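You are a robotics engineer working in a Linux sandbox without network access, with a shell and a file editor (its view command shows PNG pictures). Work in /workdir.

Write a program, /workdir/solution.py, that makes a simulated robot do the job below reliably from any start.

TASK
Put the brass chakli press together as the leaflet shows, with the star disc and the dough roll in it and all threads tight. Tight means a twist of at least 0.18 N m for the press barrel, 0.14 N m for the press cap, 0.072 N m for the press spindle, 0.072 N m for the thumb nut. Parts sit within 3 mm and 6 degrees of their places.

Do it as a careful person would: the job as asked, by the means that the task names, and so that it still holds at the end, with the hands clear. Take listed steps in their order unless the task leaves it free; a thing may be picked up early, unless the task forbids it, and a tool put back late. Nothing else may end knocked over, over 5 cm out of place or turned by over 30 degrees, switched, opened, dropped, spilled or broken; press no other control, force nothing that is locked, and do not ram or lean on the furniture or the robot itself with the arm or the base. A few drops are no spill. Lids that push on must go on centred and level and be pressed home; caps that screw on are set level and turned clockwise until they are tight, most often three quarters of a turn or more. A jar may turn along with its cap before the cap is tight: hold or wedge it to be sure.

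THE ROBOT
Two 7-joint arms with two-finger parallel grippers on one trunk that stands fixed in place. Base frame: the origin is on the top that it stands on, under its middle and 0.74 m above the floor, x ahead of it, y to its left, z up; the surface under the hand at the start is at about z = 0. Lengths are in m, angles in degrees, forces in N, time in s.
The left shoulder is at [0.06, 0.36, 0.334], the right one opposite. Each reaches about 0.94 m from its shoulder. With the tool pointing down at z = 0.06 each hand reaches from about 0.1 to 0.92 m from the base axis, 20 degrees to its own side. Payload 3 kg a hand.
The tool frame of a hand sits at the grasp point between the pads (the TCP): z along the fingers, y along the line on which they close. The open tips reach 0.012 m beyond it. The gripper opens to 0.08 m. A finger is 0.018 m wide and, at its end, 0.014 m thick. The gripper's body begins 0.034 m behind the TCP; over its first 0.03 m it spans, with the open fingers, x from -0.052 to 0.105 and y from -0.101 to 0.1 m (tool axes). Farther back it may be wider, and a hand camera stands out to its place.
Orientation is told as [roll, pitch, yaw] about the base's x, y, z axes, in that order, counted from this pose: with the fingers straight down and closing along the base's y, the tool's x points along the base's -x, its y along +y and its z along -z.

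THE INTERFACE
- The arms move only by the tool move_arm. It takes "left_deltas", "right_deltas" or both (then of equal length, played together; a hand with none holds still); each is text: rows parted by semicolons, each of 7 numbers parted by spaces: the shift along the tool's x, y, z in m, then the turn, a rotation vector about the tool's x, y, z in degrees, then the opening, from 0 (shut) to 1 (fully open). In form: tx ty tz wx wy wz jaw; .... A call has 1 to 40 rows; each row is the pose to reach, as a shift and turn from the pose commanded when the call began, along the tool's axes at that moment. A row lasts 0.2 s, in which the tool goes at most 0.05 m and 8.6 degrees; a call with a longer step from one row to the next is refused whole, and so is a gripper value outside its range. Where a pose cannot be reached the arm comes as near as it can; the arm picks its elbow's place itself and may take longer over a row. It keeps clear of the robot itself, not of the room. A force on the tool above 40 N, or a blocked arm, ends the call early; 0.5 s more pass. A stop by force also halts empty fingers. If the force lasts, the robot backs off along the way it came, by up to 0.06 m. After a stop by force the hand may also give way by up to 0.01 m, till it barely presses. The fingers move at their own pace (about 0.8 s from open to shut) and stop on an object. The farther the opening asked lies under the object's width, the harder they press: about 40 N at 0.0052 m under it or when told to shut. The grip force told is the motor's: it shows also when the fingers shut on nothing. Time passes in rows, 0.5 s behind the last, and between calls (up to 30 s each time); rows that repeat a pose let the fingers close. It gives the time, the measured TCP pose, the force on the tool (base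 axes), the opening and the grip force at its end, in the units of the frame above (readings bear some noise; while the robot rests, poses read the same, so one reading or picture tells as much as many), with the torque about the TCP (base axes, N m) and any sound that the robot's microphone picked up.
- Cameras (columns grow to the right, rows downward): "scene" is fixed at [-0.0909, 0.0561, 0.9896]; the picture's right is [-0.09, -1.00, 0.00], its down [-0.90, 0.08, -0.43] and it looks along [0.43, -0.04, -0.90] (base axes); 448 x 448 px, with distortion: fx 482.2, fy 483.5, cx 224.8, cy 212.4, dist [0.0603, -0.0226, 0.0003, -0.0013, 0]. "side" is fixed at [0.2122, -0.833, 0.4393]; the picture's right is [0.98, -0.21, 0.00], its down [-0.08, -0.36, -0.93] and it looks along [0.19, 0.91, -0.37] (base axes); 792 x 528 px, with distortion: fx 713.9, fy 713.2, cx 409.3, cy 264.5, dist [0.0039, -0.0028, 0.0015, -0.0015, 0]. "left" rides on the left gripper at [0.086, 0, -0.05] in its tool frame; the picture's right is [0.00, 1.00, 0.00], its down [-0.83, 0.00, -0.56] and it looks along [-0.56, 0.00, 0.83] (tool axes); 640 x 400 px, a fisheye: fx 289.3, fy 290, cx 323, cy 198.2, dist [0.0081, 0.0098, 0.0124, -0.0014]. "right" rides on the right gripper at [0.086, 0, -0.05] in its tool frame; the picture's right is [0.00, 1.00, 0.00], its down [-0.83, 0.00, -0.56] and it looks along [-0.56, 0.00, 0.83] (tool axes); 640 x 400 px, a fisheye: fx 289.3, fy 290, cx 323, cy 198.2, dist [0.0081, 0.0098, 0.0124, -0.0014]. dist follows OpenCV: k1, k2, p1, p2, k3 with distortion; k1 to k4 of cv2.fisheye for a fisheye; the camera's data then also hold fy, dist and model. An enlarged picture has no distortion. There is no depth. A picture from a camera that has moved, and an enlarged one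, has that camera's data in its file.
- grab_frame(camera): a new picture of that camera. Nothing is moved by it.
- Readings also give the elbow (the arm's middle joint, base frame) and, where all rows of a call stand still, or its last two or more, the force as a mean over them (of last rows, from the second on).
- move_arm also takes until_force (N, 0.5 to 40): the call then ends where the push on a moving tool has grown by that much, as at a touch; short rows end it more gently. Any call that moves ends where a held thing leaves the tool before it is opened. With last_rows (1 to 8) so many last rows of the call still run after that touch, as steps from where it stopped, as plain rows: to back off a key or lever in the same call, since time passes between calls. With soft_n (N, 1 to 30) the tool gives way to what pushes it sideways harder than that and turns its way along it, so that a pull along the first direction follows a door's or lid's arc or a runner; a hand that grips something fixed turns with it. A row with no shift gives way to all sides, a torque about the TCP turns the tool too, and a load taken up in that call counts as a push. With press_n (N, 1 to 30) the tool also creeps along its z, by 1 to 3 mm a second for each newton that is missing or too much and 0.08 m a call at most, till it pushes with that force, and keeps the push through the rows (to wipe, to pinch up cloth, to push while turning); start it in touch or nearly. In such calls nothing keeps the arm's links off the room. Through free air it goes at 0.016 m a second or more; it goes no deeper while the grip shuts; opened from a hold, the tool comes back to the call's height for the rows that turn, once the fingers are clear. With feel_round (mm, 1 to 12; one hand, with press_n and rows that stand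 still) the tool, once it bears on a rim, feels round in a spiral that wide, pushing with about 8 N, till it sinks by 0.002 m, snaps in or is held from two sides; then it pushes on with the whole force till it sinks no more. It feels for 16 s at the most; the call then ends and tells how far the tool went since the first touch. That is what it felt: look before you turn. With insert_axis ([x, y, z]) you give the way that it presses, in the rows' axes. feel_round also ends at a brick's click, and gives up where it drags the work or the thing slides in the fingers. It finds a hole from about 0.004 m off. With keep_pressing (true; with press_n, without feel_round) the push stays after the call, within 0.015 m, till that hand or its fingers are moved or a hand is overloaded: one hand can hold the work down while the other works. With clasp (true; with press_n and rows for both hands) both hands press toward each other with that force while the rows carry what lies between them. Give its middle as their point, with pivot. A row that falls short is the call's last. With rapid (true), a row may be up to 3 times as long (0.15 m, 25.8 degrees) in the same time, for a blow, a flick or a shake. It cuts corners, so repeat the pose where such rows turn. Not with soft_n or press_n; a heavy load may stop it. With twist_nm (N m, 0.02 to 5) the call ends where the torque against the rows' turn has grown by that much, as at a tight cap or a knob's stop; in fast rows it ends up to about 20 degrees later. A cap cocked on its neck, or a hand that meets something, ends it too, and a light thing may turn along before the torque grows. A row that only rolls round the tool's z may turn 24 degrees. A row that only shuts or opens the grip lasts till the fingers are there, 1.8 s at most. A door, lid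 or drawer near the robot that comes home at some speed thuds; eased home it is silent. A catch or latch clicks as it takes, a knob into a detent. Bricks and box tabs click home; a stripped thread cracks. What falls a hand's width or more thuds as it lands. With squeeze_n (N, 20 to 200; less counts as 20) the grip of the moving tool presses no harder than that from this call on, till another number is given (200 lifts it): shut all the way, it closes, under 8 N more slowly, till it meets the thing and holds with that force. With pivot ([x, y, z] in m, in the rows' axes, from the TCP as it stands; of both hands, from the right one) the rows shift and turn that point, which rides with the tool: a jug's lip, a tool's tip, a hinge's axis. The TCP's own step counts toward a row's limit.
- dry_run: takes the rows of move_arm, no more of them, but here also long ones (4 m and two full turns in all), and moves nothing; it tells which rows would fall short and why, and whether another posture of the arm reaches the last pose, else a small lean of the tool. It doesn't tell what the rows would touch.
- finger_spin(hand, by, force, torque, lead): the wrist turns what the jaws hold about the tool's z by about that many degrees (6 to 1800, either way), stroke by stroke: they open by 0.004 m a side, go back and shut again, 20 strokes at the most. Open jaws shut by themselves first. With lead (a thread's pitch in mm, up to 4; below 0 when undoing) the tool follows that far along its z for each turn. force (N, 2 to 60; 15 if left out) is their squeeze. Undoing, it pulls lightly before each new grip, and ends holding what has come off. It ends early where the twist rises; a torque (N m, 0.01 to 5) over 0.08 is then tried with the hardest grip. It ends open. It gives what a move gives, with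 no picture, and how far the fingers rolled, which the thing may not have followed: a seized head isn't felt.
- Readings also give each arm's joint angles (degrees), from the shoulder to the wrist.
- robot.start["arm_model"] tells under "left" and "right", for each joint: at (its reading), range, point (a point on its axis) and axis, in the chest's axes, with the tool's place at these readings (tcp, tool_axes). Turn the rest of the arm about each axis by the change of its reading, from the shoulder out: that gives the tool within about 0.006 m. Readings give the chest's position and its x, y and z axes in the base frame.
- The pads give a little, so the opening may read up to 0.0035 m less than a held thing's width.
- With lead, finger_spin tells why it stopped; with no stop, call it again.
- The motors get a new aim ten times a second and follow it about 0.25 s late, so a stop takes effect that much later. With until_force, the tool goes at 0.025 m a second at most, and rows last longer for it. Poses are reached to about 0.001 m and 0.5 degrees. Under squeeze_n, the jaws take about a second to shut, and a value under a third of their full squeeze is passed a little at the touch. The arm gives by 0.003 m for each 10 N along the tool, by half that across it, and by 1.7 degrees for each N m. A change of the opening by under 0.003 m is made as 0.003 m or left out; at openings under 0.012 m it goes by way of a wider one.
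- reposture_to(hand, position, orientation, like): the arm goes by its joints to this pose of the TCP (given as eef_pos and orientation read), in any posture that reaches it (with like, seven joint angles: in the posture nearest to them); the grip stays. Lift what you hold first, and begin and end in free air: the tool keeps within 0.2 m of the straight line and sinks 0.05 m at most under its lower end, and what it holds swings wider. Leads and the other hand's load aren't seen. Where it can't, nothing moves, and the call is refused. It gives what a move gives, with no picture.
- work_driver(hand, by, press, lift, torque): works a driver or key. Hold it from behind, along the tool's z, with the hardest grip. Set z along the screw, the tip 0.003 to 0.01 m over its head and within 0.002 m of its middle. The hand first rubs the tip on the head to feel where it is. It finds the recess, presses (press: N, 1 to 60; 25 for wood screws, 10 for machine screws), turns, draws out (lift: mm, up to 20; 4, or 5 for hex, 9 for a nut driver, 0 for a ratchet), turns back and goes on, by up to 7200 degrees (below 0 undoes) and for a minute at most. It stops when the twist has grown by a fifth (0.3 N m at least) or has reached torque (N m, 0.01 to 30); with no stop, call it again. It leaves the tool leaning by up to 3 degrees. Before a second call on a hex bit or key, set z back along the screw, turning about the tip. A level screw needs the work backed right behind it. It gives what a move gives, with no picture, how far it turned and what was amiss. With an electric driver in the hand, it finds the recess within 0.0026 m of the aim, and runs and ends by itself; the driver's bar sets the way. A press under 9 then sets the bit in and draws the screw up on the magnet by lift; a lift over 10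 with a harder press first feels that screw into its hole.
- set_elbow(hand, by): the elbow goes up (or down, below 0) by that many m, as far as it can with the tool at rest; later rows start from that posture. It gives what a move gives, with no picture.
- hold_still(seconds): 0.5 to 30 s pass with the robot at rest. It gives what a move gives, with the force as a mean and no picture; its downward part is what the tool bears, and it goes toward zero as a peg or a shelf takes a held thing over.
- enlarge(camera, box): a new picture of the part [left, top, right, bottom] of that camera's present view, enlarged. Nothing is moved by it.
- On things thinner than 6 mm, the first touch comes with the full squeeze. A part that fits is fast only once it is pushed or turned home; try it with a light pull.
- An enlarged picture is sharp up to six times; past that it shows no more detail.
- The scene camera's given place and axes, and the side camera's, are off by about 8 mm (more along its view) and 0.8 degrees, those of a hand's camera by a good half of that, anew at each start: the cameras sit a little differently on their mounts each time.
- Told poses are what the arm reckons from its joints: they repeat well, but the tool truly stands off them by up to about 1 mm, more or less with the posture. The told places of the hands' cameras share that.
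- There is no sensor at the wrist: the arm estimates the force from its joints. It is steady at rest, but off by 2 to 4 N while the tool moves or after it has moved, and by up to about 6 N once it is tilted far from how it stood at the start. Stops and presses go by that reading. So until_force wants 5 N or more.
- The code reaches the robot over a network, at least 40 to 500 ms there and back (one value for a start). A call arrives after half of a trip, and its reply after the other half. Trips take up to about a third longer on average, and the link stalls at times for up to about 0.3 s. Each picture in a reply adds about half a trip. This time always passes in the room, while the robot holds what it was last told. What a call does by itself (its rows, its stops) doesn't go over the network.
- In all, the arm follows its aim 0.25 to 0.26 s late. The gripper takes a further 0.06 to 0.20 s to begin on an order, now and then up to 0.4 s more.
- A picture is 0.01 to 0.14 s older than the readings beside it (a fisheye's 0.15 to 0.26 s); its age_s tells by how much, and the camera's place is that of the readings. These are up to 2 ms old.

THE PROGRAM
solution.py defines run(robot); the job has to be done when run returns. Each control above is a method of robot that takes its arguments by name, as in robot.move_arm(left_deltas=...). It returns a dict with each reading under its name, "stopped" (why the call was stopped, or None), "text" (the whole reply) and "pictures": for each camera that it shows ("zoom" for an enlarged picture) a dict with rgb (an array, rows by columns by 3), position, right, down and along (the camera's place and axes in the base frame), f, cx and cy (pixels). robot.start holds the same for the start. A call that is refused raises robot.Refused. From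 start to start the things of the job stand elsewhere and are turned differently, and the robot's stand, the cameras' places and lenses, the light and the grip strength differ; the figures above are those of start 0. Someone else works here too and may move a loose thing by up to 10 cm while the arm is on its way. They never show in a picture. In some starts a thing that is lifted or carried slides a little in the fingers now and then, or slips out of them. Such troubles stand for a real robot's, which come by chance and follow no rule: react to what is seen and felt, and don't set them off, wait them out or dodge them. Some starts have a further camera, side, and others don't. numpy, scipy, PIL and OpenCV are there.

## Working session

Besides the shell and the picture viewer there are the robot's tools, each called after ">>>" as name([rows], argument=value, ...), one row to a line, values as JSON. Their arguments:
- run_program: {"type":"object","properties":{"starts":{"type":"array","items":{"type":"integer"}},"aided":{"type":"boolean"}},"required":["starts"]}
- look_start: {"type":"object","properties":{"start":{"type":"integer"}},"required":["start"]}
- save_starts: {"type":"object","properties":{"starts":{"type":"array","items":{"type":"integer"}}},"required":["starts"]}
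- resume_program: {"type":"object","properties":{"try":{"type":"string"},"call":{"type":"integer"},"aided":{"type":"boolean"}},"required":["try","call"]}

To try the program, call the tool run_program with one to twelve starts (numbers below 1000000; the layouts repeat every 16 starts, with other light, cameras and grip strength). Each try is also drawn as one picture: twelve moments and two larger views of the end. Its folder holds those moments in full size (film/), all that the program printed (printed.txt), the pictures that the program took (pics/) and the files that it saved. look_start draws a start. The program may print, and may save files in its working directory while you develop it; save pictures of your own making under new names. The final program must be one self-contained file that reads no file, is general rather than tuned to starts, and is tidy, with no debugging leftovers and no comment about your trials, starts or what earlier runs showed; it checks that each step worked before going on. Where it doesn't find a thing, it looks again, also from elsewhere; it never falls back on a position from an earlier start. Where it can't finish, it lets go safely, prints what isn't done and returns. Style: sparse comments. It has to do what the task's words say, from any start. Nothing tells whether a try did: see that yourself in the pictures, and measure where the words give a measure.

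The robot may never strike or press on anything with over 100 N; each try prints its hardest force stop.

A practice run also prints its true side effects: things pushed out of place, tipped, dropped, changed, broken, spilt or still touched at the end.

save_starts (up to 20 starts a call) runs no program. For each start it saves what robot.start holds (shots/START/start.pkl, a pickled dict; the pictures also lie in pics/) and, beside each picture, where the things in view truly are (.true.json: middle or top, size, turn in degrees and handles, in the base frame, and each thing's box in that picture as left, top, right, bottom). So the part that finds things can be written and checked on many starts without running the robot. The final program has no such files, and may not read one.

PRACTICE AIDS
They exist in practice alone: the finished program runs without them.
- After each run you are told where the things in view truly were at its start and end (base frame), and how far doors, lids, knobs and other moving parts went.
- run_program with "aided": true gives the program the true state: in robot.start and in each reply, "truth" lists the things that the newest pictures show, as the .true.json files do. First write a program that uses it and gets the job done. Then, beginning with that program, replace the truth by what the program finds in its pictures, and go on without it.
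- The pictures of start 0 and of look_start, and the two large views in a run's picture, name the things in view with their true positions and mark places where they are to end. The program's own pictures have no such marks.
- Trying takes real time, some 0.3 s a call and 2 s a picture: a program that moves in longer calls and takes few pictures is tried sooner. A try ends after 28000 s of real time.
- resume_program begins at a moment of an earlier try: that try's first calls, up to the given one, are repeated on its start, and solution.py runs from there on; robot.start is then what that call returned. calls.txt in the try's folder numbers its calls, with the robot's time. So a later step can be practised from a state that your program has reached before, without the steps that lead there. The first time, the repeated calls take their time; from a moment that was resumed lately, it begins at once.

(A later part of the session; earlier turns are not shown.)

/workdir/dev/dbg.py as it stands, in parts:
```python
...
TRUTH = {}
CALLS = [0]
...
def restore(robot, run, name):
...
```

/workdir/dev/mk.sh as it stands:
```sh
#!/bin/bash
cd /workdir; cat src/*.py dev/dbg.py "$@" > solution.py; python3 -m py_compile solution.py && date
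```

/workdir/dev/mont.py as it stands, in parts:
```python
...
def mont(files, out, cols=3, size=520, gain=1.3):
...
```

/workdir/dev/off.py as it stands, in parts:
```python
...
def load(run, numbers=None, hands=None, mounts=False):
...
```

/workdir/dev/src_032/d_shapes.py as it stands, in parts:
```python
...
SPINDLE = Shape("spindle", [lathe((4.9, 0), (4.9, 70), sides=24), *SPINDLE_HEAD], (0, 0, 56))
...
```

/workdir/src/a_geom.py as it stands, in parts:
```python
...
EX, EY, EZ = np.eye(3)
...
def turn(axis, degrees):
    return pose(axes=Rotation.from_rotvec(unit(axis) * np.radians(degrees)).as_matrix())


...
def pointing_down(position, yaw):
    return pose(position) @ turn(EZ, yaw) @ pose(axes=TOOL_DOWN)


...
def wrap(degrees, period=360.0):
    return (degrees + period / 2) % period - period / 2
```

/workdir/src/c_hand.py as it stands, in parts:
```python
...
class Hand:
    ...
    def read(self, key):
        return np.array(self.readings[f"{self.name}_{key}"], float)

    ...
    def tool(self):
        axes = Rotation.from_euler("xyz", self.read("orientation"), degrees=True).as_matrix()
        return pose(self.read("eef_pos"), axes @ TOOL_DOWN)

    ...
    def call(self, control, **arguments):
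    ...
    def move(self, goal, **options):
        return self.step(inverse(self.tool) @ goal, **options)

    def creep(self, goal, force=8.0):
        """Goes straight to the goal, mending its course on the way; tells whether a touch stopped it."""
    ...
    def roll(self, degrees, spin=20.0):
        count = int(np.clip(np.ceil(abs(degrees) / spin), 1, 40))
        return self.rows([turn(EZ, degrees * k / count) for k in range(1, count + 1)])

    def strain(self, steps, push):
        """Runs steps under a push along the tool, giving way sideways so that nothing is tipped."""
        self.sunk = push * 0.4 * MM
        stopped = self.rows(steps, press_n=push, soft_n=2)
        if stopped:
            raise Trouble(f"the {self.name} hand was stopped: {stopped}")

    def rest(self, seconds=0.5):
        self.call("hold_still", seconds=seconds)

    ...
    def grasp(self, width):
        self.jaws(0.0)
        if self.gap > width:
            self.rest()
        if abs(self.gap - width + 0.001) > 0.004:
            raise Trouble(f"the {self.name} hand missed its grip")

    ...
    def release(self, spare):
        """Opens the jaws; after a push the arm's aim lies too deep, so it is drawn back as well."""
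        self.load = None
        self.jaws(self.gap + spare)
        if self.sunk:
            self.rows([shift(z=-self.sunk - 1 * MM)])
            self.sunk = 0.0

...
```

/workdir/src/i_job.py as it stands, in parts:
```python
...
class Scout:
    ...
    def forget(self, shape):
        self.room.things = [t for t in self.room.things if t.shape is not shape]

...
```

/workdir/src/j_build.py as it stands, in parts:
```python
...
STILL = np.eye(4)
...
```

```bash
cd /workdir && cat dev/x63.py; cat runs/037_start3/printed.txt; echo; cat runs/038_start3/printed.txt; echo; head -3 runs/037_start3/calls.txt; grep -n "#39[5-9]\|#40[0-9]\|#41[0-2]" runs/036_start3/log.txt | cut -c1-260; echo; head -60 runs/037_start3/log.txt | tail -28 | cut -c1-260
```

```text
def peek(h, tag):
    h.call('grab_frame', camera=h.name)
    out=[]
    for n in ('press ring','press cap','press spindle','press piston'):
        t=TRUTH[n]; out.append('%s yaw %d t%s z%s c%s'%(n[6:], t['yaw'], t['tilt'], [round(1000*x) for x in t['foot_top_z']], [round(1000*x) for x in t['centre']]))
    print(tag, 'tool z %.1f yaw %.0f o %s Tz %.2f |'%(1000*h.tool[2,3], h.yaw, h.read('orientation')[:2], h.roll_torque), ' | '.join(out))
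def run(robot):
    job=restore(robot,'036_start3','cap'); step=STEPS[5]
    job.fetch(step.shape); h=job.busy; job.aim(h); job.come_down(h,step)
    checkpoint(job,'over'); print('calls',CALLS[0], desc(h.load))
    peek(h,'over'); job.set_on(h,step); peek(h,'set')
    axis, tool, load, h.load = pose(job.axis()), h.tool, h.load, None
    for k in range(4):
        tool=h.tool
        arc = [inverse(tool) @ axis @ turn(EZ, -a) @ inverse(axis) @ tool for a in (8,16,24,32,40,48,54,60)]
        h.strain([STILL] * 2 + arc, 8); peek(h,'first %d'%(60*k+60))
    place=job.axis(job.foot(load.moved(h.tool))+0.079); h.release(0.012); peek(h,'free')
    for k in range(5):
        h.roll(-120-h.winding,22.0); h.move(pointing_down(place,h.yaw),pace=0.01); h.grasp(0.018)
        h.strain([STILL] * 2 + [turn(EZ, a) for a in range(20, STROKE + 1, 20)], 8); place=h.tool[:3,3]; h.release(0.012); peek(h,'stroke %d'%(480+240*k))
    h.roll(-120-h.winding,22.0); h.move(pointing_down(place,h.yaw),pace=0.01); h.grasp(0.018)
    for k in range(8):
        h.strain([STILL]*2+[turn(EZ,15),turn(EZ,30)],14); peek(h,'step %d'%(1470+30*k))
calls 404 spindle    foot [-0.6 -0.1 78.8] lean 179.6 axis [ 0.007  0.002 -1.   ] head 60.4 q 0.96
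over tool z 193.5 yaw 12 o [-0.2  0. ] Tz -0.33 | ring yaw -82 t0 z[0, 14] c[285, 26, 7] | cap yaw 127 t0 z[85, 112] c[285, 26, 99] | spindle yaw -141 t0 z[115, 217] c[285, 27, 166] | piston yaw 37 t0 z[55, 88] c[286, 26, 72]
set tool z 186.9 yaw 12 o [0.  0.7] Tz -0.27 | ring yaw -82 t0 z[0, 14] c[285, 26, 7] | cap yaw 127 t0 z[85, 112] c[285, 26, 98] | spindle yaw -142 t0 z[108, 210] c[285, 26, 159] | piston yaw 37 t0 z[55, 88] c[285, 26, 72]
first 60 tool z 185.8 yaw -48 o [0.1 0.6] Tz -0.09 | ring yaw -82 t0 z[0, 14] c[285, 26, 7] | cap yaw 127 t0 z[85, 112] c[285, 26, 98] | spindle yaw 158 t0 z[107, 210] c[285, 26, 158] | piston yaw 37 t0 z[55, 88] c[285, 26, 72]
first 120 tool z 184.7 yaw -108 o [0.1 0.7] Tz -0.08 | ring yaw -82 t0 z[0, 14] c[285, 26, 7] | cap yaw 127 t0 z[85, 112] c[285, 26, 98] | spindle yaw 98 t0 z[106, 209] c[285, 26, 157] | piston yaw 37 t0 z[55, 88] c[285, 26, 72]
first 180 tool z 183.7 yaw -168 o [-0.1  0.8] Tz -0.19 | ring yaw -82 t0 z[0, 14] c[285, 26, 7] | cap yaw 127 t0 z[85, 112] c[285, 26, 98] | spindle yaw 38 t0 z[105, 208] c[285, 26, 157] | piston yaw 37 t0 z[55, 88] c[285, 26, 72]
first 240 tool z 183.0 yaw 132 o [-0.1  0.7] Tz -0.29 | ring yaw -82 t0 z[0, 14] c[285, 26, 7] | cap yaw 127 t0 z[85, 112] c[285, 26, 98] | spindle yaw -23 t0 z[105, 207] c[285, 26, 156] | piston yaw 37 t0 z[55, 88] c[285, 26, 72]
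free tool z 184.0 yaw 132 o [0.  0.7] Tz -0.17 | ring yaw -82 t0 z[0, 14] c[285, 26, 7] | cap yaw 127 t0 z[85, 112] c[285, 26, 99] | spindle yaw -23 t0 z[105, 207] c[285, 26, 156] | piston yaw 37 t0 z[55, 88] c[285, 26, 72]
stroke 480 tool z 181.6 yaw 134 o [-0.2  0.6] Tz -0.20 | ring yaw -82 t0 z[0, 14] c[285, 26, 7] | cap yaw 127 t0 z[85, 112] c[285, 26, 99] | spindle yaw 97 t0 z[101, 204] c[285, 26, 152] | piston yaw 37 t0 z[55, 88] c[285, 26, 72]
stroke 720 tool z 177.8 yaw 136 o [ 0.2 -0.2] Tz -0.17 | ring yaw -82 t0 z[0, 14] c[285, 26, 7] | cap yaw 127 t0 z[85, 112] c[285, 26, 99] | spindle yaw -145 t0 z[98, 200] c[285, 26, 149] | piston yaw 37 t0 z[55, 88] c[285, 26, 72]
stroke 960 tool z 174.2 yaw 139 o [ 0.  -0.1] Tz -0.09 | ring yaw -83 t0 z[0, 14] c[285, 26, 7] | cap yaw 126 t0 z[85, 112] c[285, 26, 99] | spindle yaw -25 t0 z[95, 197] c[285, 26, 146] | piston yaw 37 t0 z[55, 88] c[285, 26, 72]
stroke 1200 tool z 170.8 yaw 140 o [0.1 0.2] Tz -0.04 | ring yaw -83 t0 z[0, 14] c[285, 26, 7] | cap yaw 126 t0 z[85, 112] c[285, 26, 99] | spindle yaw 95 t0 z[91, 194] c[285, 26, 142] | piston yaw 37 t0 z[55, 88] c[286, 26, 72]
stroke 1440 tool z 167.4 yaw 140 o [0.1 0.2] Tz -0.10 | ring yaw -83 t0 z[0, 14] c[285, 26, 7] | cap yaw 126 t0 z[85, 112] c[285, 26, 99] | spindle yaw -145 t0 z[88, 190] c[285, 26, 139] | piston yaw 37 t0 z[55, 88] c[286, 26, 71]
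step 1470 tool z 166.6 yaw -9 o [-0.2  0.1] Tz -0.12 | ring yaw -83 t0 z[0, 14] c[285, 26, 7] | cap yaw 126 t0 z[85, 112] c[285, 26, 98] | spindle yaw -174 t0 z[87, 190] c[285, 26, 139] | piston yaw 37 t0 z[54, 88] c[286, 26, 71]
step 1500 tool z 166.2 yaw -39 o [-0.1 -0.3] Tz -0.25 | ring yaw -98 t0 z[0, 14] c[285, 25, 7] | cap yaw 111 t0 z[85, 112] c[285, 25, 98] | spindle yaw 157 t0 z[87, 190] c[285, 25, 139] | piston yaw 22 t0 z[54, 87] c[286, 25, 71]
step 1530 tool z 165.6 yaw -69 o [ 0.  -0.1] Tz -0.34 | ring yaw -126 t0 z[0, 14] c[286, 25, 7] | cap yaw 83 t0 z[85, 112] c[285, 25, 98] | spindle yaw 129 t0 z[87, 190] c[285, 25, 139] | piston yaw -6 t0 z[54, 87] c[286, 24, 71]
step 1560 tool z 165.4 yaw -99 o [ 0.  -0.3] Tz -0.23 | ring yaw -156 t0 z[0, 14] c[285, 25, 7] | cap yaw 53 t0 z[85, 112] c[285, 25, 98] | spindle yaw 99 t0 z[87, 190] c[285, 25, 139] | piston yaw -36 t0 z[54, 87] c[285, 25, 71]
step 1590 tool z 165.3 yaw -129 o [ 0.  -0.2] Tz -0.22 | ring yaw 175 t0 z[0, 14] c[284, 26, 7] | cap yaw 24 t0 z[85, 112] c[284, 26, 98] | spindle yaw 69 t0 z[87, 190] c[284, 26, 139] | piston yaw -65 t0 z[54, 87] c[284, 25, 71]
step 1620 tool z 165.1 yaw -159 o [ 0.1 -0.2] Tz -0.40 | ring yaw 146 t0 z[0, 14] c[284, 26, 7] | cap yaw -6 t0 z[85, 112] c[284, 26, 98] | spindle yaw 40 t0 z[87, 190] c[284, 26, 139] | piston yaw -94 t0 z[54, 87] c[284, 25, 71]
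step 1650 tool z 165.0 yaw 171 o [ 0.2 -0.2] Tz -0.21 | ring yaw 116 t0 z[0, 14] c[285, 26, 7] | cap yaw -35 t0 z[85, 112] c[285, 26, 98] | spindle yaw 10 t0 z[87, 190] c[285, 26, 139] | piston yaw -124 t0 z[54, 87] c[284, 26, 71]
step 1680 tool z 164.8 yaw 142 o [0.2 0. ] Tz -0.28 | ring yaw 86 t0 z[0, 14] c[284, 26, 7] | cap yaw -65 t0 z[85, 112] c[284, 26, 98] | spindle yaw -19 t0 z[87, 190] c[284, 26, 139] | piston yaw -154 t0 z[54, 87] c[284, 26, 71]

first z183.8 o[ -0.7   1.5 131.7] Tz-0.17| cap yaw 127 t0 z[85, 112] c[285, 27, 98]|spindle yaw -34 t0 z[105, 207] c[285, 27, 156]
free z184.8 o[ -0.7   1.4 131.6] Tz-0.16| cap yaw 127 t0 z[85, 112] c[285, 27, 99]|spindle yaw -34 t0 z[105, 207] c[285, 27, 156]
480 z181.0 o[  0.3   0.2 132.4] Tz-0.06| cap yaw 127 t0 z[85, 112] c[285, 27, 99]|spindle yaw 86 t0 z[101, 204] c[285, 27, 153]
720 z178.6 o[ -0.1   0.  136.9] Tz-0.16| cap yaw 127 t0 z[85, 112] c[285, 27, 99]|spindle yaw -151 t0 z[98, 200] c[285, 27, 149]
960 z174.6 o[  0.    0.  137.9] Tz-0.33| cap yaw 126 t0 z[85, 112] c[285, 27, 99]|spindle yaw -29 t0 z[95, 197] c[285, 27, 146]
1200 z172.0 o[  0.    0.  139.7] Tz-0.06| cap yaw 126 t0 z[85, 112] c[285, 27, 99]|spindle yaw 92 t0 z[91, 194] c[285, 27, 143]
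1440 z168.5 o[  0.1   0.  140.1] Tz-0.14| cap yaw 126 t0 z[85, 112] c[285, 27, 99]|spindle yaw -147 t0 z[88, 190] c[285, 27, 139]
1500 z167.1 o[  0.   -0.2 -39.1] Tz-0.02| cap yaw 126 t0 z[85, 112] c[285, 27, 98]|spindle yaw 154 t0 z[87, 190] c[285, 27, 138]
1560 z165.9 o[  0.1  -0.3 -99.2] Tz-0.18| cap yaw 126 t0 z[85, 112] c[285, 27, 98]|spindle yaw 94 t0 z[86, 189] c[285, 27, 138]
1620 z164.0 o[   0.     0.1 -158.9] Tz-0.34| cap yaw 126 t0 z[85, 112] c[285, 27, 99]|spindle yaw 36 t0 z[86, 188] c[285, 27, 137]
1680 z162.1 o[  0.    0.1 141. ] Tz-0.14| cap yaw 84 t0 z[85, 112] c[284, 27, 98]|spindle yaw -22 t0 z[85, 188] c[284, 27, 137]

1 1.4 s move_arm
2 2.5 s move_arm
3 4.6 s reposture_to
732:   #395 view 75
744:   #396 reposture_to   -> l t622.1 p[0.2843, 0.026, 0.251] o[0.1, -0.4, 11.4] F[-0.3, -0.7, -1.3] Tz-0.10 gap0.0170 g31.7 q[57, -19, -1, 152, -1, 47, 68]  
746:   #397 move_arm 9 rows to -0.0007 0.0006 0.0426 -0.16 1.25 0 0 {'until_force': 8.0} -> l t624.6 p[0.2857, 0.0266, 0.2091] o[0.1, 0.7, 11.8] F[0.3, -0.5, -1.2] Tz-0.34 gap0.0170 g32.1 q[57, -13, -2, 154, 0, 40, 67]  
747:   #398 move_arm 4 rows to 0.0001 0.0004 0.0067 -0.16 0.15 0.4 0 {'until_force': 8.0} -> l t626.0 p[0.2848, 0.0276, 0.2018] o[0.2, 0.8, 11.2] F[0.2, -0.5, -1.3] Tz-0.19 gap0.0170 g32.1 q[57, -12, -2, 154, 0, 39, 67]  
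748:   #399 move_arm 2 rows to -0.0004 -0.0006 0.0024 -0.06 0.05 -0.2 0 {'until_force': 8.0} -> l t627.1 p[0.2854, 0.0267, 0.1999] o[0.1, 0.8, 11.2] F[0.4, 0.0, -1.1] Tz-0.14 gap0.0170 g31.5 q[57, -12, -2, 154, 0, 38, 67]  
749:   #400 hold_still  {'seconds': 0.5} -> l t628.3 p[0.2853, 0.0268, 0.1999] o[0.2, 0.8, 11.2] F[0.0, 0.0, -0.9] Tz-0.15 gap0.0170 g32.2 q[57, -12, -2, 154, 0, 38, 67]  
750:   #401 view 76
758:   #402 move_arm 2 rows to -0 0.0001 0.0025 -0.06 -0.54 -0 0 {'until_force': 6.0} -> l t629.7 p[0.2858, 0.0266, 0.1975] o[0.2, 0.8, 11.2] F[0.0, -0.4, -0.7] Tz-0.27 gap0.0170 g31.7 q[57, -12, -2, 154, 1, 38, 66]  
759:   #403 move_arm 3 rows to 0.0004 0.0005 0.0031 -0.06 -0.54 -0 0 {'until_force': 6.0} -> l t631.0 p[0.285, 0.0273, 0.1939] o[0.4, 0.3, 11.8] F[-0.6, 0.5, -0.7] Tz-0.31 gap0.0170 g31.9 q[57, -11, -1, 154, 0, 37, 68]  
762:   #404 move_arm 4 rows to -0.0002 -0.0003 0.0075 0.14 -0.04 -0 0 {'until_force': 6.0} -> l t632.6 p[0.285, 0.0273, 0.1874] o[0.3, 0.2, 11.7] F[-1.4, 0.4, -0.1] Tz-0.29 gap0.0170 g32.0 q[57, -10, -1, 155, 0, 36, 68]  
763:   #405 move_arm 3 rows to -0.0002 -0.0003 0.004 0.04 0.06 -0.1 0 {'until_force': 6.0} -> l t634.0 p[0.2852, 0.0271, 0.1874] o[0.0, 0.2, 11.7] F[-1.2, 0.2, -0.2] Tz-0.29 gap0.0170 g32.0 q[57, -10, -1, 155, 0, 36, 68] STOP in row 3 (left hand): the force on
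766:   #406 move_arm 32 rows to 0.0005 0.0003 0 0.42 -0 -120 0 {'press_n': 8, 'soft_n': 2} -> l t641.0 p[0.2842, 0.0272, 0.1837] o[-0.8, 1.7, 131.5] F[-2.3, -0.7, 6.3] Tz-0.14 gap0.0170 g31.9 q[75, -11, -20, 156, -9, 33, -166]  
767:   #407 move_arm 1 rows to 0 0 0 0 0 0 0.36  -> l t642.5 p[0.2842, 0.0273, 0.1836] o[-0.7, 1.7, 131.5] F[-1.0, 0.3, -0.3] Tz-0.12 gap0.0290 g0.1 q[75, -11, -20, 156, -9, 33, -166]  
768:   #408 move_arm 1 rows to 0 0 -0.0042 0 0 0 0.36  -> l t643.4 p[0.2842, 0.0274, 0.1843] o[-0.7, 1.7, 131.5] F[-1.1, -0.4, -0.7] Tz-0.10 gap0.0290 g0.1 q[75, -11, -20, 156, -9, 33, -166]  
771:   #409 move_arm 11 rows to 0 0 0 0 0 119.3 0.36  -> l t646.3 p[0.2842, 0.0283, 0.1845] o[-0.7, -1.5, 12.8] F[-0.8, 0.9, -0.8] Tz-0.23 gap0.0290 g0.0 q[48, -11, 9, 156, 1, 33, 69]  
772:   #410 move_arm 1 rows to -0.0003 -0.0014 0.0011 -0.7 1.5 -0.01 0.36  -> l t647.2 p[0.285, 0.0265, 0.1839] o[-0.2, -0.2, 12.4] F[-1.2, 0.5, -1.1] Tz-0.23 gap0.0290 g0.0 q[48, -10, 8, 155, 2, 34, 67]  
773:   #411 move_arm 1 rows to 0 0 0 0 0 0 0  -> l t648.2 p[0.285, 0.0268, 0.1838] o[-0.3, -0.2, 12.4] F[-1.4, 1.4, -1.1] Tz-0.24 gap0.0170 g31.8 q[48, -10, 8, 155, 2, 34, 67]  
774:   #412 move_arm 14 rows to 0 0 0 -0 -0 -120 0 {'press_n': 8, 'soft_n': 2} -> l t652.2 p[0.2844, 0.0268, 0.18] o[0.0, 0.6, 132.2] F[0.7, 1.7, 6.7] Tz-0.28 gap0.0168 g32.1 q[67, -10, -12, 156, -4, 33, -169]  

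   #390 reposture_to   -> l t608.9 p[0.2843, 0.0261, 0.2512] o[-0.1, 0.0, -100.0] F[0.5, -0.9, -0.7] Tz-0.03 gap0.0170 g32.0 q[44, -19, 13, 152, 6, 47, -48]  
   #391 hold_still  {'seconds': 0.5} -> l t610.0 p[0.2842, 0.0262, 0.2507] o[-0.1, 0.0, -100.0] F[-0.1, -1.0, -0.8] Tz-0.06 gap0.0170 g31.5 q[44, -19, 13, 152, 6, 47, -48]  
   #392 view 74
   #393 reposture_to   -> l t613.9 p[0.2845, 0.0262, 0.2507] o[0.0, -0.1, 140.2] F[-0.8, -0.8, -2.4] Tz-0.09 gap0.0170 g32.7 q[61, -19, -5, 152, -2, 47, -162]  
   #394 hold_still  {'seconds': 0.5} -> l t615.0 p[0.2845, 0.0262, 0.2508] o[0.0, -0.1, 140.2] F[-0.9, -0.6, -2.6] Tz-0.09 gap0.0170 g31.8 q[61, -19, -5, 152, -2, 47, -162]  
   #395 view 75
>> measure_load left 
      fit(measure_load) spindle    foot [-0.9 -0.1 78.5] lean 179.1 axis [ 0.016  0.001 -1.   ] head 60.4 q 0.94
      fit(measure_load) spindle    foot [-0.9 -0.1 78.5] lean 179.1 axis [ 0.016  0.001 -1.   ] head 60.4 q 0.92
      fit(measure_load) spindle    foot [-1.8 -0.1 79.8] lean 178.3 axis [ 0.03   0.001 -1.   ] head 60.4 q 0.75
      fit(measure_load) spindle    foot [-3.5 -0.1 82.5] lean 177.0 axis [ 0.052  0.001 -0.999] head 60.4 q 0.69
<< measure_load 0.2s spindle    foot [-0.9 -0.1 78.5] lean 179.1 axis [ 0.016  0.001 -1.   ] head 60.4 q 0.94
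>> locate_press 
<< locate_press 0.0s press      foot [284.7  27.   -0.2] lean 0.0 axis [-0. -0.  1.] head 1.5 q 0.69
<< aim 0.4s 
>> come_down left spindle
>> wind_for left  
   #396 reposture_to   -> l t621.9 p[0.2854, 0.0261, 0.2509] o[-0.2, 0.0, 12.3] F[-0.4, -0.9, -0.8] Tz-0.15 gap0.0170 g32.2 q[57, -19, -1, 152, 0, 47, 68]  
<< wind_for 0.0s 
   #397 move_arm 9 rows to 0.0001 0.0009 0.0434 -0.26 0.92 -0 0 {'until_force': 8.0} -> l t624.5 p[0.2846, 0.0273, 0.2072] o[0.5, 0.8, 12.6] F[-0.7, -0.4, -1.3] Tz-0.26 gap0.0170 g32.3 q[56, -13, -1, 154, 1, 40, 68]  
   #398 move_arm 3 rows to -0.0003 -0.0003 0.0057 0.43 0.12 0.3 0 {'until_force': 8.0} -> l t625.8 p[0.2853, 0.0266, 0.2015] o[-0.1, 1.2, 12.2] F[-0.2, 0.1, -1.5] Tz-0.16 gap0.0170 g31.8 q[57, -12, -1, 154, 2, 38, 67]  
   #399 move_arm 3 rows to 0.0001 0.0005 0.003 -0.16 -0.28 -0.1 0 {'until_force': 8.0} -> l t627.1 p[0.2845, 0.0273, 0.1989] o[0.1, 0.7, 12.2] F[0.0, 0.3, -1.1] Tz-0.14 gap0.0170 g31.9 q[56, -12, -1, 154, 1, 38, 67]  
   #400 hold_still  {'seconds': 0.5} -> l t628.3 p[0.2846, 0.0274, 0.1989] o[0.1, 0.7, 12.2] F[0.0, 0.4, -1.3] Tz-0.14 gap0.0170 g31.9 q[56, -12, -1, 154, 1, 38, 67]  
   #401 view 76
      fit(come_down) press      foot [284.7  26.6  -0.1] lean 0.0 axis [-0. -0.  1.] head 1.5 q 0.81
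>> measure_load left 
      fit(measure_load) spindle    foot [-0.6 -0.1 78.8] lean 179.6 axis [ 0.007  0.002 -1.   ] head 60.4 q 0.96
      fit(measure_load) spindle    foot [-0.8 -0.1 78.8] lean 179.5 axis [ 0.009  0.002 -1.   ] head 60.4 q 0.94
```

```bash
cd /workdir && for r in 036_start1 036_start3 036_start4; do echo $r; grep "^TRUTH" runs/$r/log.txt | tail -4 | cut -c1-700; done; ls shots | head -20; python3 - <<'E'
import json,glob
f=sorted(glob.glob('/workdir/shots/3/pics/*.true.json'))[0]
for t in json.load(open(f)) if isinstance(json.load(open(f)),list) else json.load(open(f))['things']: print(t)
E
```

```text
036_start1
TRUTH ring [288, 128] t1 z[0, 15] | star disc [288, 126] t1 z[3, 6] | dough roll [287, 129] t1 z[5, 56] | piston [290, 129] t1 z[54, 88] | crank [227, -101] t0 z[8, 51] | barrel [289, 128] t1 z[5, 96] | cap [289, 129] t1 z[86, 115] | spindle [290, 129] t1 z[87, 190] | thumb nut [282, -212] t0 z[0, 17] | sieve disc [365, 275] t0 z[22, 24] | ribbon disc [365, 415] t0 z[22, 24]
TRUTH ring [288, 124] t2 z[0, 16] | star disc [287, 123] t2 z[3, 7] | dough roll [286, 126] t2 z[4, 56] | piston [290, 126] t2 z[54, 88] | crank [227, -101] t0 z[8, 51] | barrel [289, 126] t2 z[5, 97] | cap [289, 127] t2 z[86, 115] | spindle [290, 128] t2 z[87, 190] | thumb nut [282, -212] t0 z[0, 17] | sieve disc [365, 275] t0 z[22, 24] | ribbon disc [365, 415] t0 z[22, 24]
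TRUTH ring [283, 123] t1 z[0, 15] | star disc [282, 121] t1 z[3, 6] | dough roll [282, 124] t1 z[5, 55] | piston [285, 123] t1 z[54, 88] | crank [227, -101] t0 z[8, 51] | barrel [284, 123] t1 z[5, 96] | cap [285, 123] t1 z[86, 114] | spindle [285, 124] t1 z[87, 190] | thumb nut [282, -212] t0 z[0, 17] | sieve disc [365, 275] t0 z[22, 24] | ribbon disc [365, 415] t0 z[22, 24]
TRUTH ring [281, 119] t1 z[0, 15] | star disc [280, 118] t1 z[3, 6] | dough roll [279, 121] t1 z[4, 55] | piston [282, 120] t1 z[52, 86] | crank [227, -101] t0 z[8, 51] | barrel [281, 120] t1 z[5, 96] | cap [282, 121] t1 z[85, 113] | spindle [282, 121] t1 z[86, 189] | thumb nut [282, -212] t0 z[0, 17] | sieve disc [365, 275] t0 z[22, 24] | ribbon disc [365, 415] t0 z[22, 24]
036_start3
TRUTH ring [282, 28] t0 z[0, 14] | star disc [283, 29] t0 z[3, 5] | dough roll [282, 29] t0 z[5, 55] | piston [283, 28] t0 z[55, 88] | crank [435, 6] t88 z[-2, 21] | barrel [282, 28] t0 z[5, 95] | cap [282, 28] t0 z[87, 114] | spindle [282, 28] t0 z[88, 190] | thumb nut [241, -314] t90 z[-3, 25] | sieve disc [365, 184] t0 z[22, 24] | ribbon disc [366, 324] t0 z[22, 24]
TRUTH ring [282, 28] t0 z[0, 14] | star disc [283, 29] t0 z[3, 5] | dough roll [282, 29] t0 z[4, 54] | piston [283, 28] t0 z[54, 87] | crank [312, 24] t2 z[178, 224] | barrel [282, 28] t0 z[5, 95] | cap [282, 28] t0 z[86, 113] | spindle [282, 28] t0 z[87, 189] | thumb nut [241, -314] t90 z[-3, 25] | sieve disc [365, 184] t0 z[22, 24] | ribbon disc [366, 324] t0 z[22, 24]
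TRUTH ring [282, 28] t0 z[0, 14] | star disc [283, 29] t0 z[3, 5] | dough roll [282, 29] t0 z[5, 55] | piston [283, 28] t0 z[54, 87] | crank [311, 31] t1 z[180, 223] | barrel [282, 28] t0 z[5, 95] | cap [282, 28] t0 z[86, 113] | spindle [282, 28] t0 z[87, 189] | thumb nut [241, -314] t90 z[-3, 25] | sieve disc [365, 184] t0 z[22, 24] | ribbon disc [366, 324] t0 z[22, 24]
TRUTH ring [282, 29] t0 z[0, 14] | star disc [284, 29] t0 z[3, 5] | dough roll [282, 29] t0 z[5, 55] | piston [283, 28] t0 z[54, 87] | crank [293, 1] t0 z[169, 212] | barrel [282, 29] t0 z[5, 95] | cap [282, 28] t0 z[86, 114] | spindle [282, 28] t0 z[87, 190] | thumb nut [241, -314] t90 z[-3, 25] | sieve disc [365, 184] t0 z[22, 24] | ribbon disc [366, 324] t0 z[22, 24]
036_start4
TRUTH ring [282, 26] t0 z[0, 14] | star disc [281, 27] t0 z[3, 5] | dough roll [281, 27] t0 z[5, 55] | piston [281, 26] t0 z[55, 88] | crank [294, -1] t4 z[166, 214] | barrel [282, 26] t0 z[5, 95] | cap [282, 26] t0 z[85, 112] | spindle [282, 26] t0 z[88, 190] | thumb nut [394, -48] t90 z[-3, 25] | ribbon disc [365, 315] t0 z[22, 24] | sieve disc [365, 175] t0 z[22, 24]
TRUTH ring [282, 26] t0 z[0, 14] | star disc [281, 27] t0 z[3, 5] | dough roll [281, 27] t0 z[5, 55] | piston [281, 26] t0 z[55, 88] | crank [294, -1] t4 z[166, 214] | barrel [282, 26] t0 z[5, 95] | cap [282, 26] t0 z[85, 112] | spindle [282, 26] t0 z[88, 190] | thumb nut [394, -48] t90 z[-3, 25] | ribbon disc [365, 315] t0 z[22, 24] | sieve disc [365, 175] t0 z[22, 24]
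TRUTH ring [282, 26] t0 z[0, 14] | star disc [281, 27] t0 z[3, 5] | dough roll [281, 27] t0 z[5, 55] | piston [281, 26] t0 z[55, 88] | crank [294, -1] t4 z[166, 214] | barrel [282, 26] t0 z[5, 95] | cap [282, 26] t0 z[85, 112] | spindle [282, 26] t0 z[88, 190] | thumb nut [394, -48] t90 z[-3, 25] | ribbon disc [365, 315] t0 z[22, 24] | sieve disc [365, 175] t0 z[22, 24]
TRUTH ring [282, 26] t0 z[0, 14] | star disc [281, 27] t0 z[3, 5] | dough roll [281, 27] t0 z[5, 55] | piston [281, 26] t0 z[55, 88] | crank [294, -1] t4 z[166, 214] | barrel [282, 26] t0 z[5, 95] | cap [282, 26] t0 z[85, 112] | spindle [282, 26] t0 z[88, 190] | thumb nut [394, -48] t90 z[-3, 25] | ribbon disc [365, 315] t0 z[22, 24] | sieve disc [365, 175] t0 z[22, 24]
0
1
10
11
12
13
14
15
2
3
4
5
6
7
8
9
{'name': 'press ring', 'centre': [0.285, 0.03, 0.007], 'size': [0.058, 0.058, 0.014], 'yaw': -90.0, 'tilt': 0, 'foot_top_z': [0.0, 0.014], 'box': [210, -118, 291, -46]}
{'name': 'star disc', 'centre': [0.365, 0.254, 0.023], 'size': [0.048, 0.048, 0.002], 'yaw': -90.0, 'tilt': 0, 'foot_top_z': [0.022, 0.024], 'box': [464, -17, 524, 47]}
{'name': 'dough roll', 'centre': [0.232, 0.316, 0.033], 'size': [0.041, 0.041, 0.05], 'yaw': -101.0, 'tilt': 0, 'foot_top_z': [0.008, 0.058], 'box': [525, -111, 602, -52]}
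{'name': 'press piston', 'centre': [0.304, 0.284, 0.025], 'size': [0.043, 0.043, 0.033], 'yaw': -5.0, 'tilt': 0, 'foot_top_z': [0.008, 0.041], 'box': [489, -67, 558, -3]}
{'name': 'press crank', 'centre': [0.252, -0.252, 0.03], 'size': [0.077, 0.019, 0.043], 'yaw': -11.0, 'tilt': 0, 'foot_top_z': [0.008, 0.051], 'box': [15, -49, 43, -5]}
{'name': 'press barrel', 'centre': [0.353, -0.091, 0.033], 'size': [0.05, 0.05, 0.09], 'yaw': 124.0, 'tilt': 90, 'foot_top_z': [0.008, 0.058], 'box': [64, -49, 192, 61]}
{'name': 'press cap', 'centre': [0.211, -0.161, 0.022], 'size': [0.058, 0.058, 0.027], 'yaw': 145.0, 'tilt': 0, 'foot_top_z': [0.008, 0.035], 'box': [48, -101, 96, -65]}
{'name': 'press spindle', 'centre': [0.366, -0.251, 0.059], 'size': [0.018, 0.018, 0.102], 'yaw': 87.0, 'tilt': 0, 'foot_top_z': [0.008, 0.11], 'box': [-8, 41, 26, 72]}
{'name': 'thumb nut', 'centre': [0.241, -0.314, 0.011], 'size': [0.023, 0.023, 0.017], 'yaw': -4.0, 'tilt': 90, 'foot_top_z': [-0.003, 0.025]}
{'name': 'chakli press leaflet', 'centre': [0.563, 0.098, 0.133], 'size': [0.42, 0.193, 0.265], 'yaw': -95.0, 'tilt': 0, 'foot_top_z': [0.0, 0.265], 'box': [41, 109, 581, 386]}
{'name': 'sieve disc', 'centre': [0.365, 0.184, 0.023], 'size': [0.048, 0.048, 0.002], 'yaw': -90.0, 'tilt': 0, 'foot_top_z': [0.022, 0.024], 'box': [397, -28, 459, 33]}
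{'name': 'white disc board', 'centre': [0.305, 0.254, 0.011], 'size': [0.23, 0.22, 0.022], 'yaw': -90.0, 'tilt': 0, 'foot_top_z': [0.0, 0.022], 'box': [354, -146, 649, 105]}
{'name': 'ribbon disc', 'centre': [0.366, 0.324, 0.023], 'size': [0.048, 0.048, 0.002], 'yaw': -90.0, 'tilt': 0, 'foot_top_z': [0.022, 0.024], 'box': [521, -2, 575, 61]}
{'name': 'white crank board', 'centre': [0.315, -0.183, 0.022], 'size': [0.23, 0.22, 0.044], 'yaw': -93.0, 'tilt': 0, 'foot_top_z': [0.0, 0.044], 'box': [-16, -138, 220, 118]}
```

```bash
cd /workdir && cat > dev/x65.py <<'E'
def peek(h):
    h.call('grab_frame', camera=h.name)
    c, s, p = (TRUTH[n] for n in ('press cap','press spindle','press piston'))
    return (s['yaw']-c['yaw'])%360, c['yaw'], 'sp z%d cap z%d pi z%d tool %.1f'%(round(1000*s['foot_top_z'][0]), round(1000*c['foot_top_z'][0]), round(1000*p['foot_top_z'][1]), 1000*h.tool[2,3])
def spin(h, deg, push=8):
    n=max(1,int(np.ceil(abs(deg)/20)))
    h.strain([STILL]*2+[turn(EZ,deg*k/n) for k in range(1,n+1)],push)
def regrip(h, winding):
    place=h.tool[:3,3].copy(); h.release(0.012); h.roll(winding-h.winding,22.0); h.move(pointing_down(place,h.yaw),pace=0.01); h.grasp(0.018)
def run(robot):
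    job=restore(robot,'036_start3','cap'); h=job.hands[0]; h.opening=0.0; job.forget(SPINDLE)
    home=h.tool[:3,3].copy()
    for want in (79,91,150,210,270,330,30):
        h.sunk=0.0
        h.move(pointing_down(np.append(h.tool[:2,3],home[2]+0.010),h.yaw),pace=0.003)
        rel,cy,txt=peek(h); print('lifted',rel,txt)
        d=(rel-want+5)%360-5
        if d>235: d=235
        if abs(d)>2: h.roll(d)
        c=TRUTH['press cap']['centre']; rel,cy,txt=peek(h); s=TRUTH['press spindle']['centre']
        xy=h.tool[:2,3]+np.array(c[:2])-s[:2]
        h.creep(pointing_down(np.append(xy,home[2]-0.004),h.yaw),6.0)
        rel0,cy,txt=peek(h); print(' set rel',rel0,txt)
        total=120-h.winding; spin(h,total); rel,_,txt=peek(h); print('  first %.0f'%total,rel,txt)
        while total<1400:
            regrip(h,-120); a=min(240,1420-total); spin(h,a); total+=a
        rel,cy0,txt=peek(h); total+=wrap(rel0-total-rel); print('  run %.0f'%total,rel,txt)
        regrip(h,-120)
        for k in range(4):
            spin(h,60,14); prev=rel; rel,cy,txt=peek(h); total+=wrap(prev-rel)
            if abs(wrap(cy-cy0))>12: break
        print('  STOP at %.0f rel'%total,rel,txt,'cap turned',wrap(cy-cy0))
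        left=total+120; part=left%240
        regrip(h,120); spin(h,-max(part,1),14); left-=part
        while left>1:
            regrip(h,120); spin(h,-240,6); left-=240
E
dev/mk.sh dev/x65.py
```

```text
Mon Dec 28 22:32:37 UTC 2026
```

>>> resume_program(try="036_start3", call=405, aided=true)

```text
start 3: the program crashed; ended at 1112 s after 291 calls; force stops 0; side effects: press spindle is still touched; picture: runs/040_start3/film.png
truly, at the start (base frame, m): press ring middle [0.285, 0.03, 0.007], turned -90.0 degrees; star disc middle [0.365, 0.254, 0.023], turned -90.0 degrees; dough roll middle [0.232, 0.316, 0.033], turned -101.0 degrees; press piston middle [0.304, 0.284, 0.025], turned -5.0 degrees; press crank middle [0.252, -0.252, 0.03], turned -11.0 degrees; press barrel middle [0.353, -0.091, 0.033], turned 124.0 degrees; press cap middle [0.211, -0.161, 0.022], turned 145.0 degrees; press spindle middle [0.366, -0.251, 0.059], turned 87.0 degrees; thumb nut middle [0.241, -0.314, 0.011], turned -4.0 degrees; chakli press leaflet middle [0.563, 0.098, 0.133], turned -95.0 degrees; sieve disc middle [0.365, 0.184, 0.023], turned -90.0 degrees; white disc board middle [0.305, 0.254, 0.011], turned -90.0 degrees; ribbon disc middle [0.366, 0.324, 0.023], turned -90.0 degrees; white crank board middle [0.315, -0.183, 0.022], turned -93.0 degrees
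truly, at the end (base frame, m): press ring middle [0.295, 0.012, 0.012], turned 18.0 degrees; press crank middle [0.252, -0.252, 0.03], turned -11.0 degrees; press barrel middle [0.289, 0.015, 0.054], turned -75.0 degrees; press cap middle [0.281, 0.019, 0.102], turned -137.0 degrees; press spindle middle [0.274, 0.023, 0.148], turned 90.0 degrees; thumb nut middle [0.241, -0.314, 0.011], turned -4.0 degrees; sieve disc middle [0.365, 0.184, 0.023], turned -90.0 degrees; white crank board middle [0.315, -0.183, 0.022], turned -93.0 degrees; white disc board middle [0.305, 0.254, 0.011], turned -90.0 degrees; chakli press leaflet middle [0.563, 0.098, 0.133], turned -95.0 degrees; ribbon disc middle [0.366, 0.324, 0.023], turned -90.0 degrees
lifted 77.0 sp z118 cap z85 pi z88 tool 198.0
 set rel 78.0 sp z108 cap z85 pi z88 tool 187.6
  first 233 205.0 sp z105 cap z85 pi z88 tool 184.1
  run 1419 99.0 sp z88 cap z85 pi z88 tool 167.2
  STOP at 1618 rel 260.0 sp z85 cap z85 pi z88 tool 162.2 cap turned -40.0
lifted 108.0 sp z120 cap z85 pi z88 tool 194.9
 set rel 92.0 sp z109 cap z85 pi z88 tool 183.5
  first 223 229.0 sp z105 cap z85 pi z88 tool 179.6
  run 1418 114.0 sp z88 cap z85 pi z88 tool 162.1
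  STOP at 1614 rel 278.0 sp z86 cap z85 pi z88 tool 158.4 cap turned -39.0
lifted 197.0 sp z125 cap z85 pi z88 tool 194.8
 set rel 151.0 sp z114 cap z85 pi z88 tool 183.9
  first 194 321.0 sp z105 cap z85 pi z88 tool 175.2
  run 1412 179.0 sp z88 cap z85 pi z88 tool 157.7
  STOP at 1623 rel 328.0 sp z85 cap z85 pi z88 tool 153.9 cap turned -30.0
Traceback (most recent call last):
  File "solution.py", line 2253, in run
    regrip(h,120); spin(h,-240,6); left-=240
    ~~~~~~^^^^^^^
  File "solution.py", line 2226, in regrip
    place=h.tool[:3,3].copy(); h.release(0.012); h.roll(winding-h.winding,22.0); h.move(pointing_down(place,h.yaw),pace=0.01); h.grasp(0.018)
                                                                                                                               ~~~~~~~^^^^^^^
  File "solution.py", line 360, in grasp
    raise Trouble(f"the {self.name} hand missed its grip")
<run_path>.Trouble: the left hand missed its grip
```

```bash
cd /workdir && grep -n "examine\|view" runs/036_start3/log.txt | sed -n 1,200p | awk '/examine/{print} /view/{print}' | sed -n 60,110p | cut -c1-140; ls runs/036_start3/pics | wc -l; cat dev/mont.py
```

```text
462:   #254 view 53
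465:   #257 view 54
466:<< examine 0.2s dough roll foot [283.9  28.4   3.5] lean 0.0 axis [0. 0. 1.] head 0.0 q 0.82
484:   #262 view 55
487:   #265 view 56
496:   #269 view 57
510:   #278 view 58
513:   #281 view 59
531:   #287 view 60
553:>> examine right piston
556:   #298 view 61
559:   #301 view 62
560:<< examine 0.2s piston     foot [284.1  28.2  55.6] lean 0.0 axis [0. 0. 1.] head 0.0 q 0.46
580:   #308 view 63
583:   #311 view 64
592:   #315 view 65
606:   #324 view 66
609:   #327 view 67
627:   #333 view 68
679:>> examine left cap
682:   #368 view 69
685:   #371 view 70
686:<< examine 0.3s cap        foot [285.   26.6  84.9] lean 0.0 axis [-0.  0.  1.] head -1.1 q 0.84
704:   #376 view 71
707:   #379 view 72
715:   #383 view 73
729:   #392 view 74
732:   #395 view 75
750:   #401 view 76
820:>> examine left spindle
823:   #454 view 77
826:   #457 view 78
827:<< examine 0.4s spindle    foot [283.6  27.7  87.7] lean 0.0 axis [0. 0. 1.] head 1.6 q 0.79
845:   #462 view 79
848:   #465 view 80
860:   #472 view 81
874:   #481 view 82
877:   #484 view 83
895:   #490 view 84
920:   #500 view 85
923:   #503 view 86
933:   #506 view 87
936:   #509 view 88
954:   #515 view 89
980:>> examine left crank
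983:   #530 view 90
986:   #533 view 91
987:<< examine 2.4s 
996:>> examine left crank
999:   #537 view 92
1002:   #540 view 93
380
import sys, cv2, numpy as np
def mont(files, out, cols=3, size=520, gain=1.3):
    ims=[]
    for f in files:
        im=cv2.imread(f) if isinstance(f,str) else f
        s=size/max(im.shape[:2]); im=cv2.resize(im,None,fx=s,fy=s,interpolation=cv2.INTER_AREA if s<1 else cv2.INTER_CUBIC)
        im=np.clip(im*float(gain),0,255).astype(np.uint8)
        if isinstance(f,str): cv2.putText(im,f.split('/')[-1][:-4],(4,14),0,0.5,(0,255,255),1)
        ims.append(im)
    H=max(i.shape[0] for i in ims); W=max(i.shape[1] for i in ims)
    ims=[cv2.copyMakeBorder(i,0,H-i.shape[0],0,W-i.shape[1],0) for i in ims]
    while len(ims)%cols: ims.append(np.zeros_like(ims[0]))
    cv2.imwrite(out,np.vstack([np.hstack(ims[i:i+cols]) for i in range(0,len(ims),cols)]))
if __name__=='__main__':
    mont(sys.argv[4:], '/workdir/dev/v.png', int(sys.argv[1]), int(sys.argv[2]), float(sys.argv[3]))
```

```bash
cd /workdir && python3 - <<'E'
import pickle,cv2,sys
sys.path.insert(0,'dev'); from mont import mont
ims=[cv2.imdecode(pickle.load(open('runs/036_start3/v%03d.pkl'%n,'rb'))['rgb'],1) for n in (55,56,61,62,69,70)]
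mont(ims,'dev/v.png',3,520,1.2)
E
```

```text
(no output)
```

View /workdir/dev/v.png

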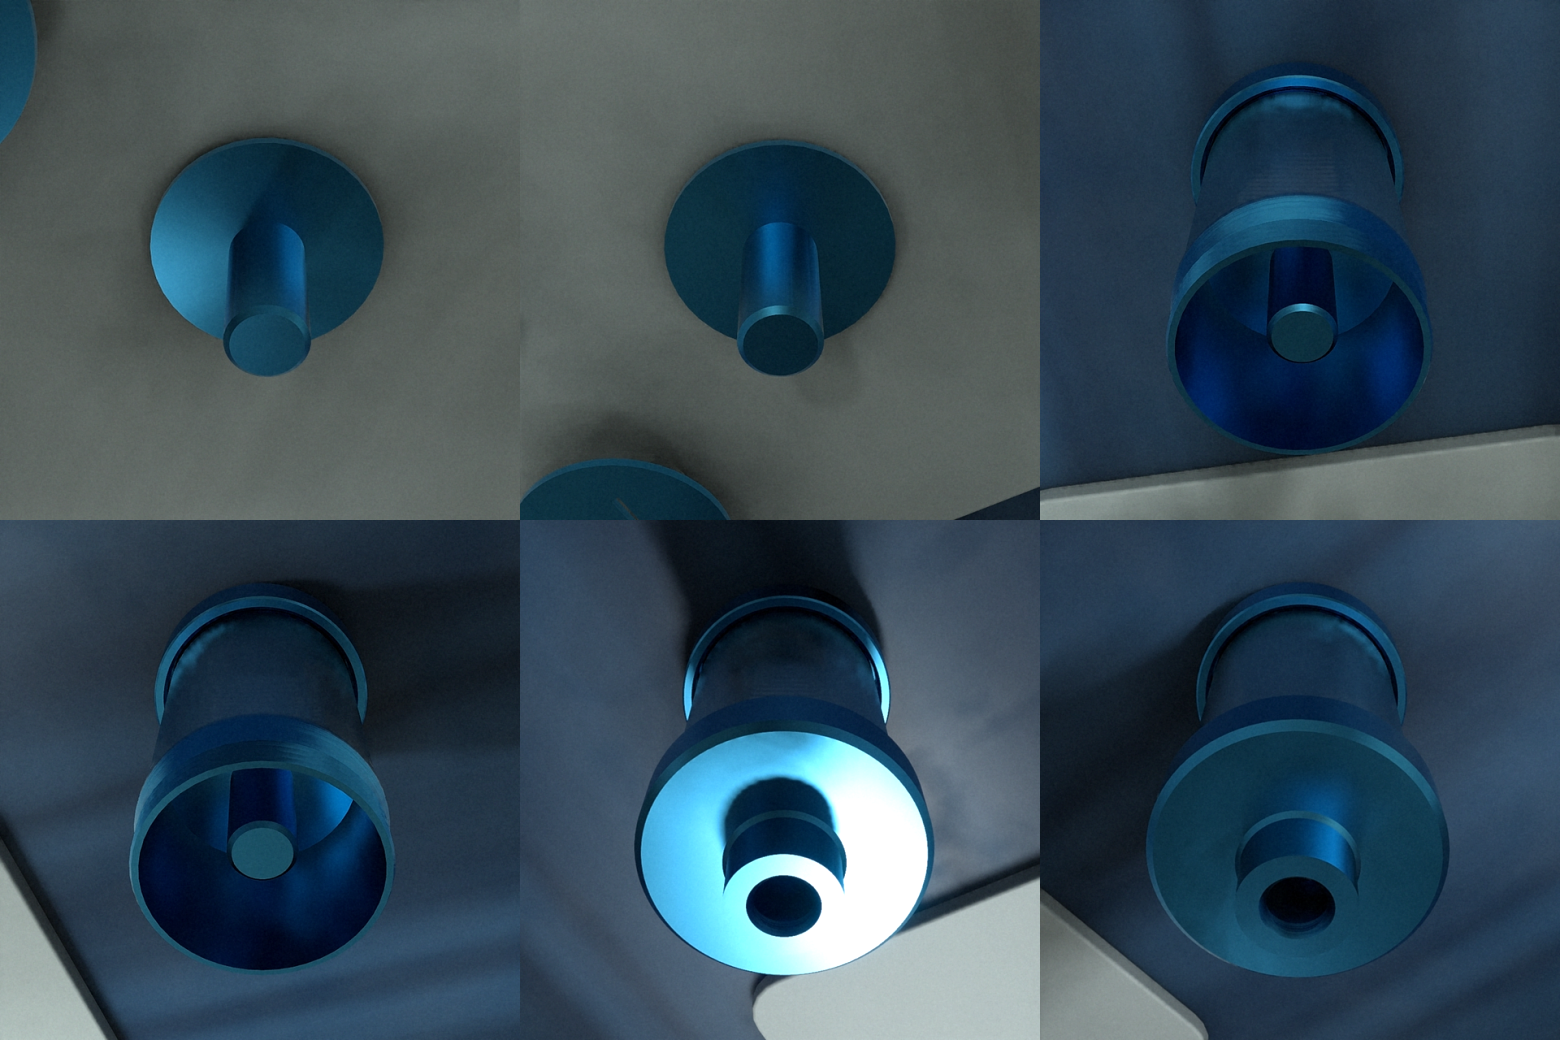

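```bash
cd /workdir && cat > dev/x66.py <<'E'
def peek(h, tag):
    r=h.call('grab_frame', camera=h.name); T={t['name']:t for t in r['truth']}
    print(tag, 'z%.1f F%s Tz%.2f'%(1000*h.tool[2,3], h.read('contact_force'), h.roll_torque), '|'.join('%s y%d t%d z%s c%s'%(n.split()[-1], T[n]['yaw'], T[n]['tilt'], [round(1000*x) for x in T[n]['foot_top_z']], [round(1000*x) for x in T[n]['centre']]) for n in ('dough roll','press piston','press cap','press spindle') if n in T))
    return r
def spin(h, deg, push=8):
    n=max(1,int(np.ceil(abs(deg)/20)))
    h.strain([STILL]*2+[turn(EZ,deg*k/n) for k in range(1,n+1)],push)
def regrip(h, winding):
    place=h.tool[:3,3].copy(); h.release(0.012); h.roll(winding-h.winding,22.0); h.move(pointing_down(place,h.yaw),pace=0.01); h.grasp(0.018)
def run(robot):
    job=restore(robot,'036_start3','cap'); h=job.hands[0]; h.opening=0.0; job.forget(SPINDLE)
    peek(h,'set'); spin(h,235)
    for k in range(5):
        regrip(h,-120); spin(h,240)
    peek(h,'1435'); regrip(h,-120)
    for k in range(8):
        spin(h,30,14); r=peek(h,'%d'%(1465+30*k))
    h.release(0.012); h.rest(2); r=peek(h,'free'); print('calls',CALLS[0]); print([t for t in r['truth'] if 'piston' in t['name'] or 'dough' in t['name']])
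E
dev/mk.sh dev/x66.py
```

```text
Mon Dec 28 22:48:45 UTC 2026
```

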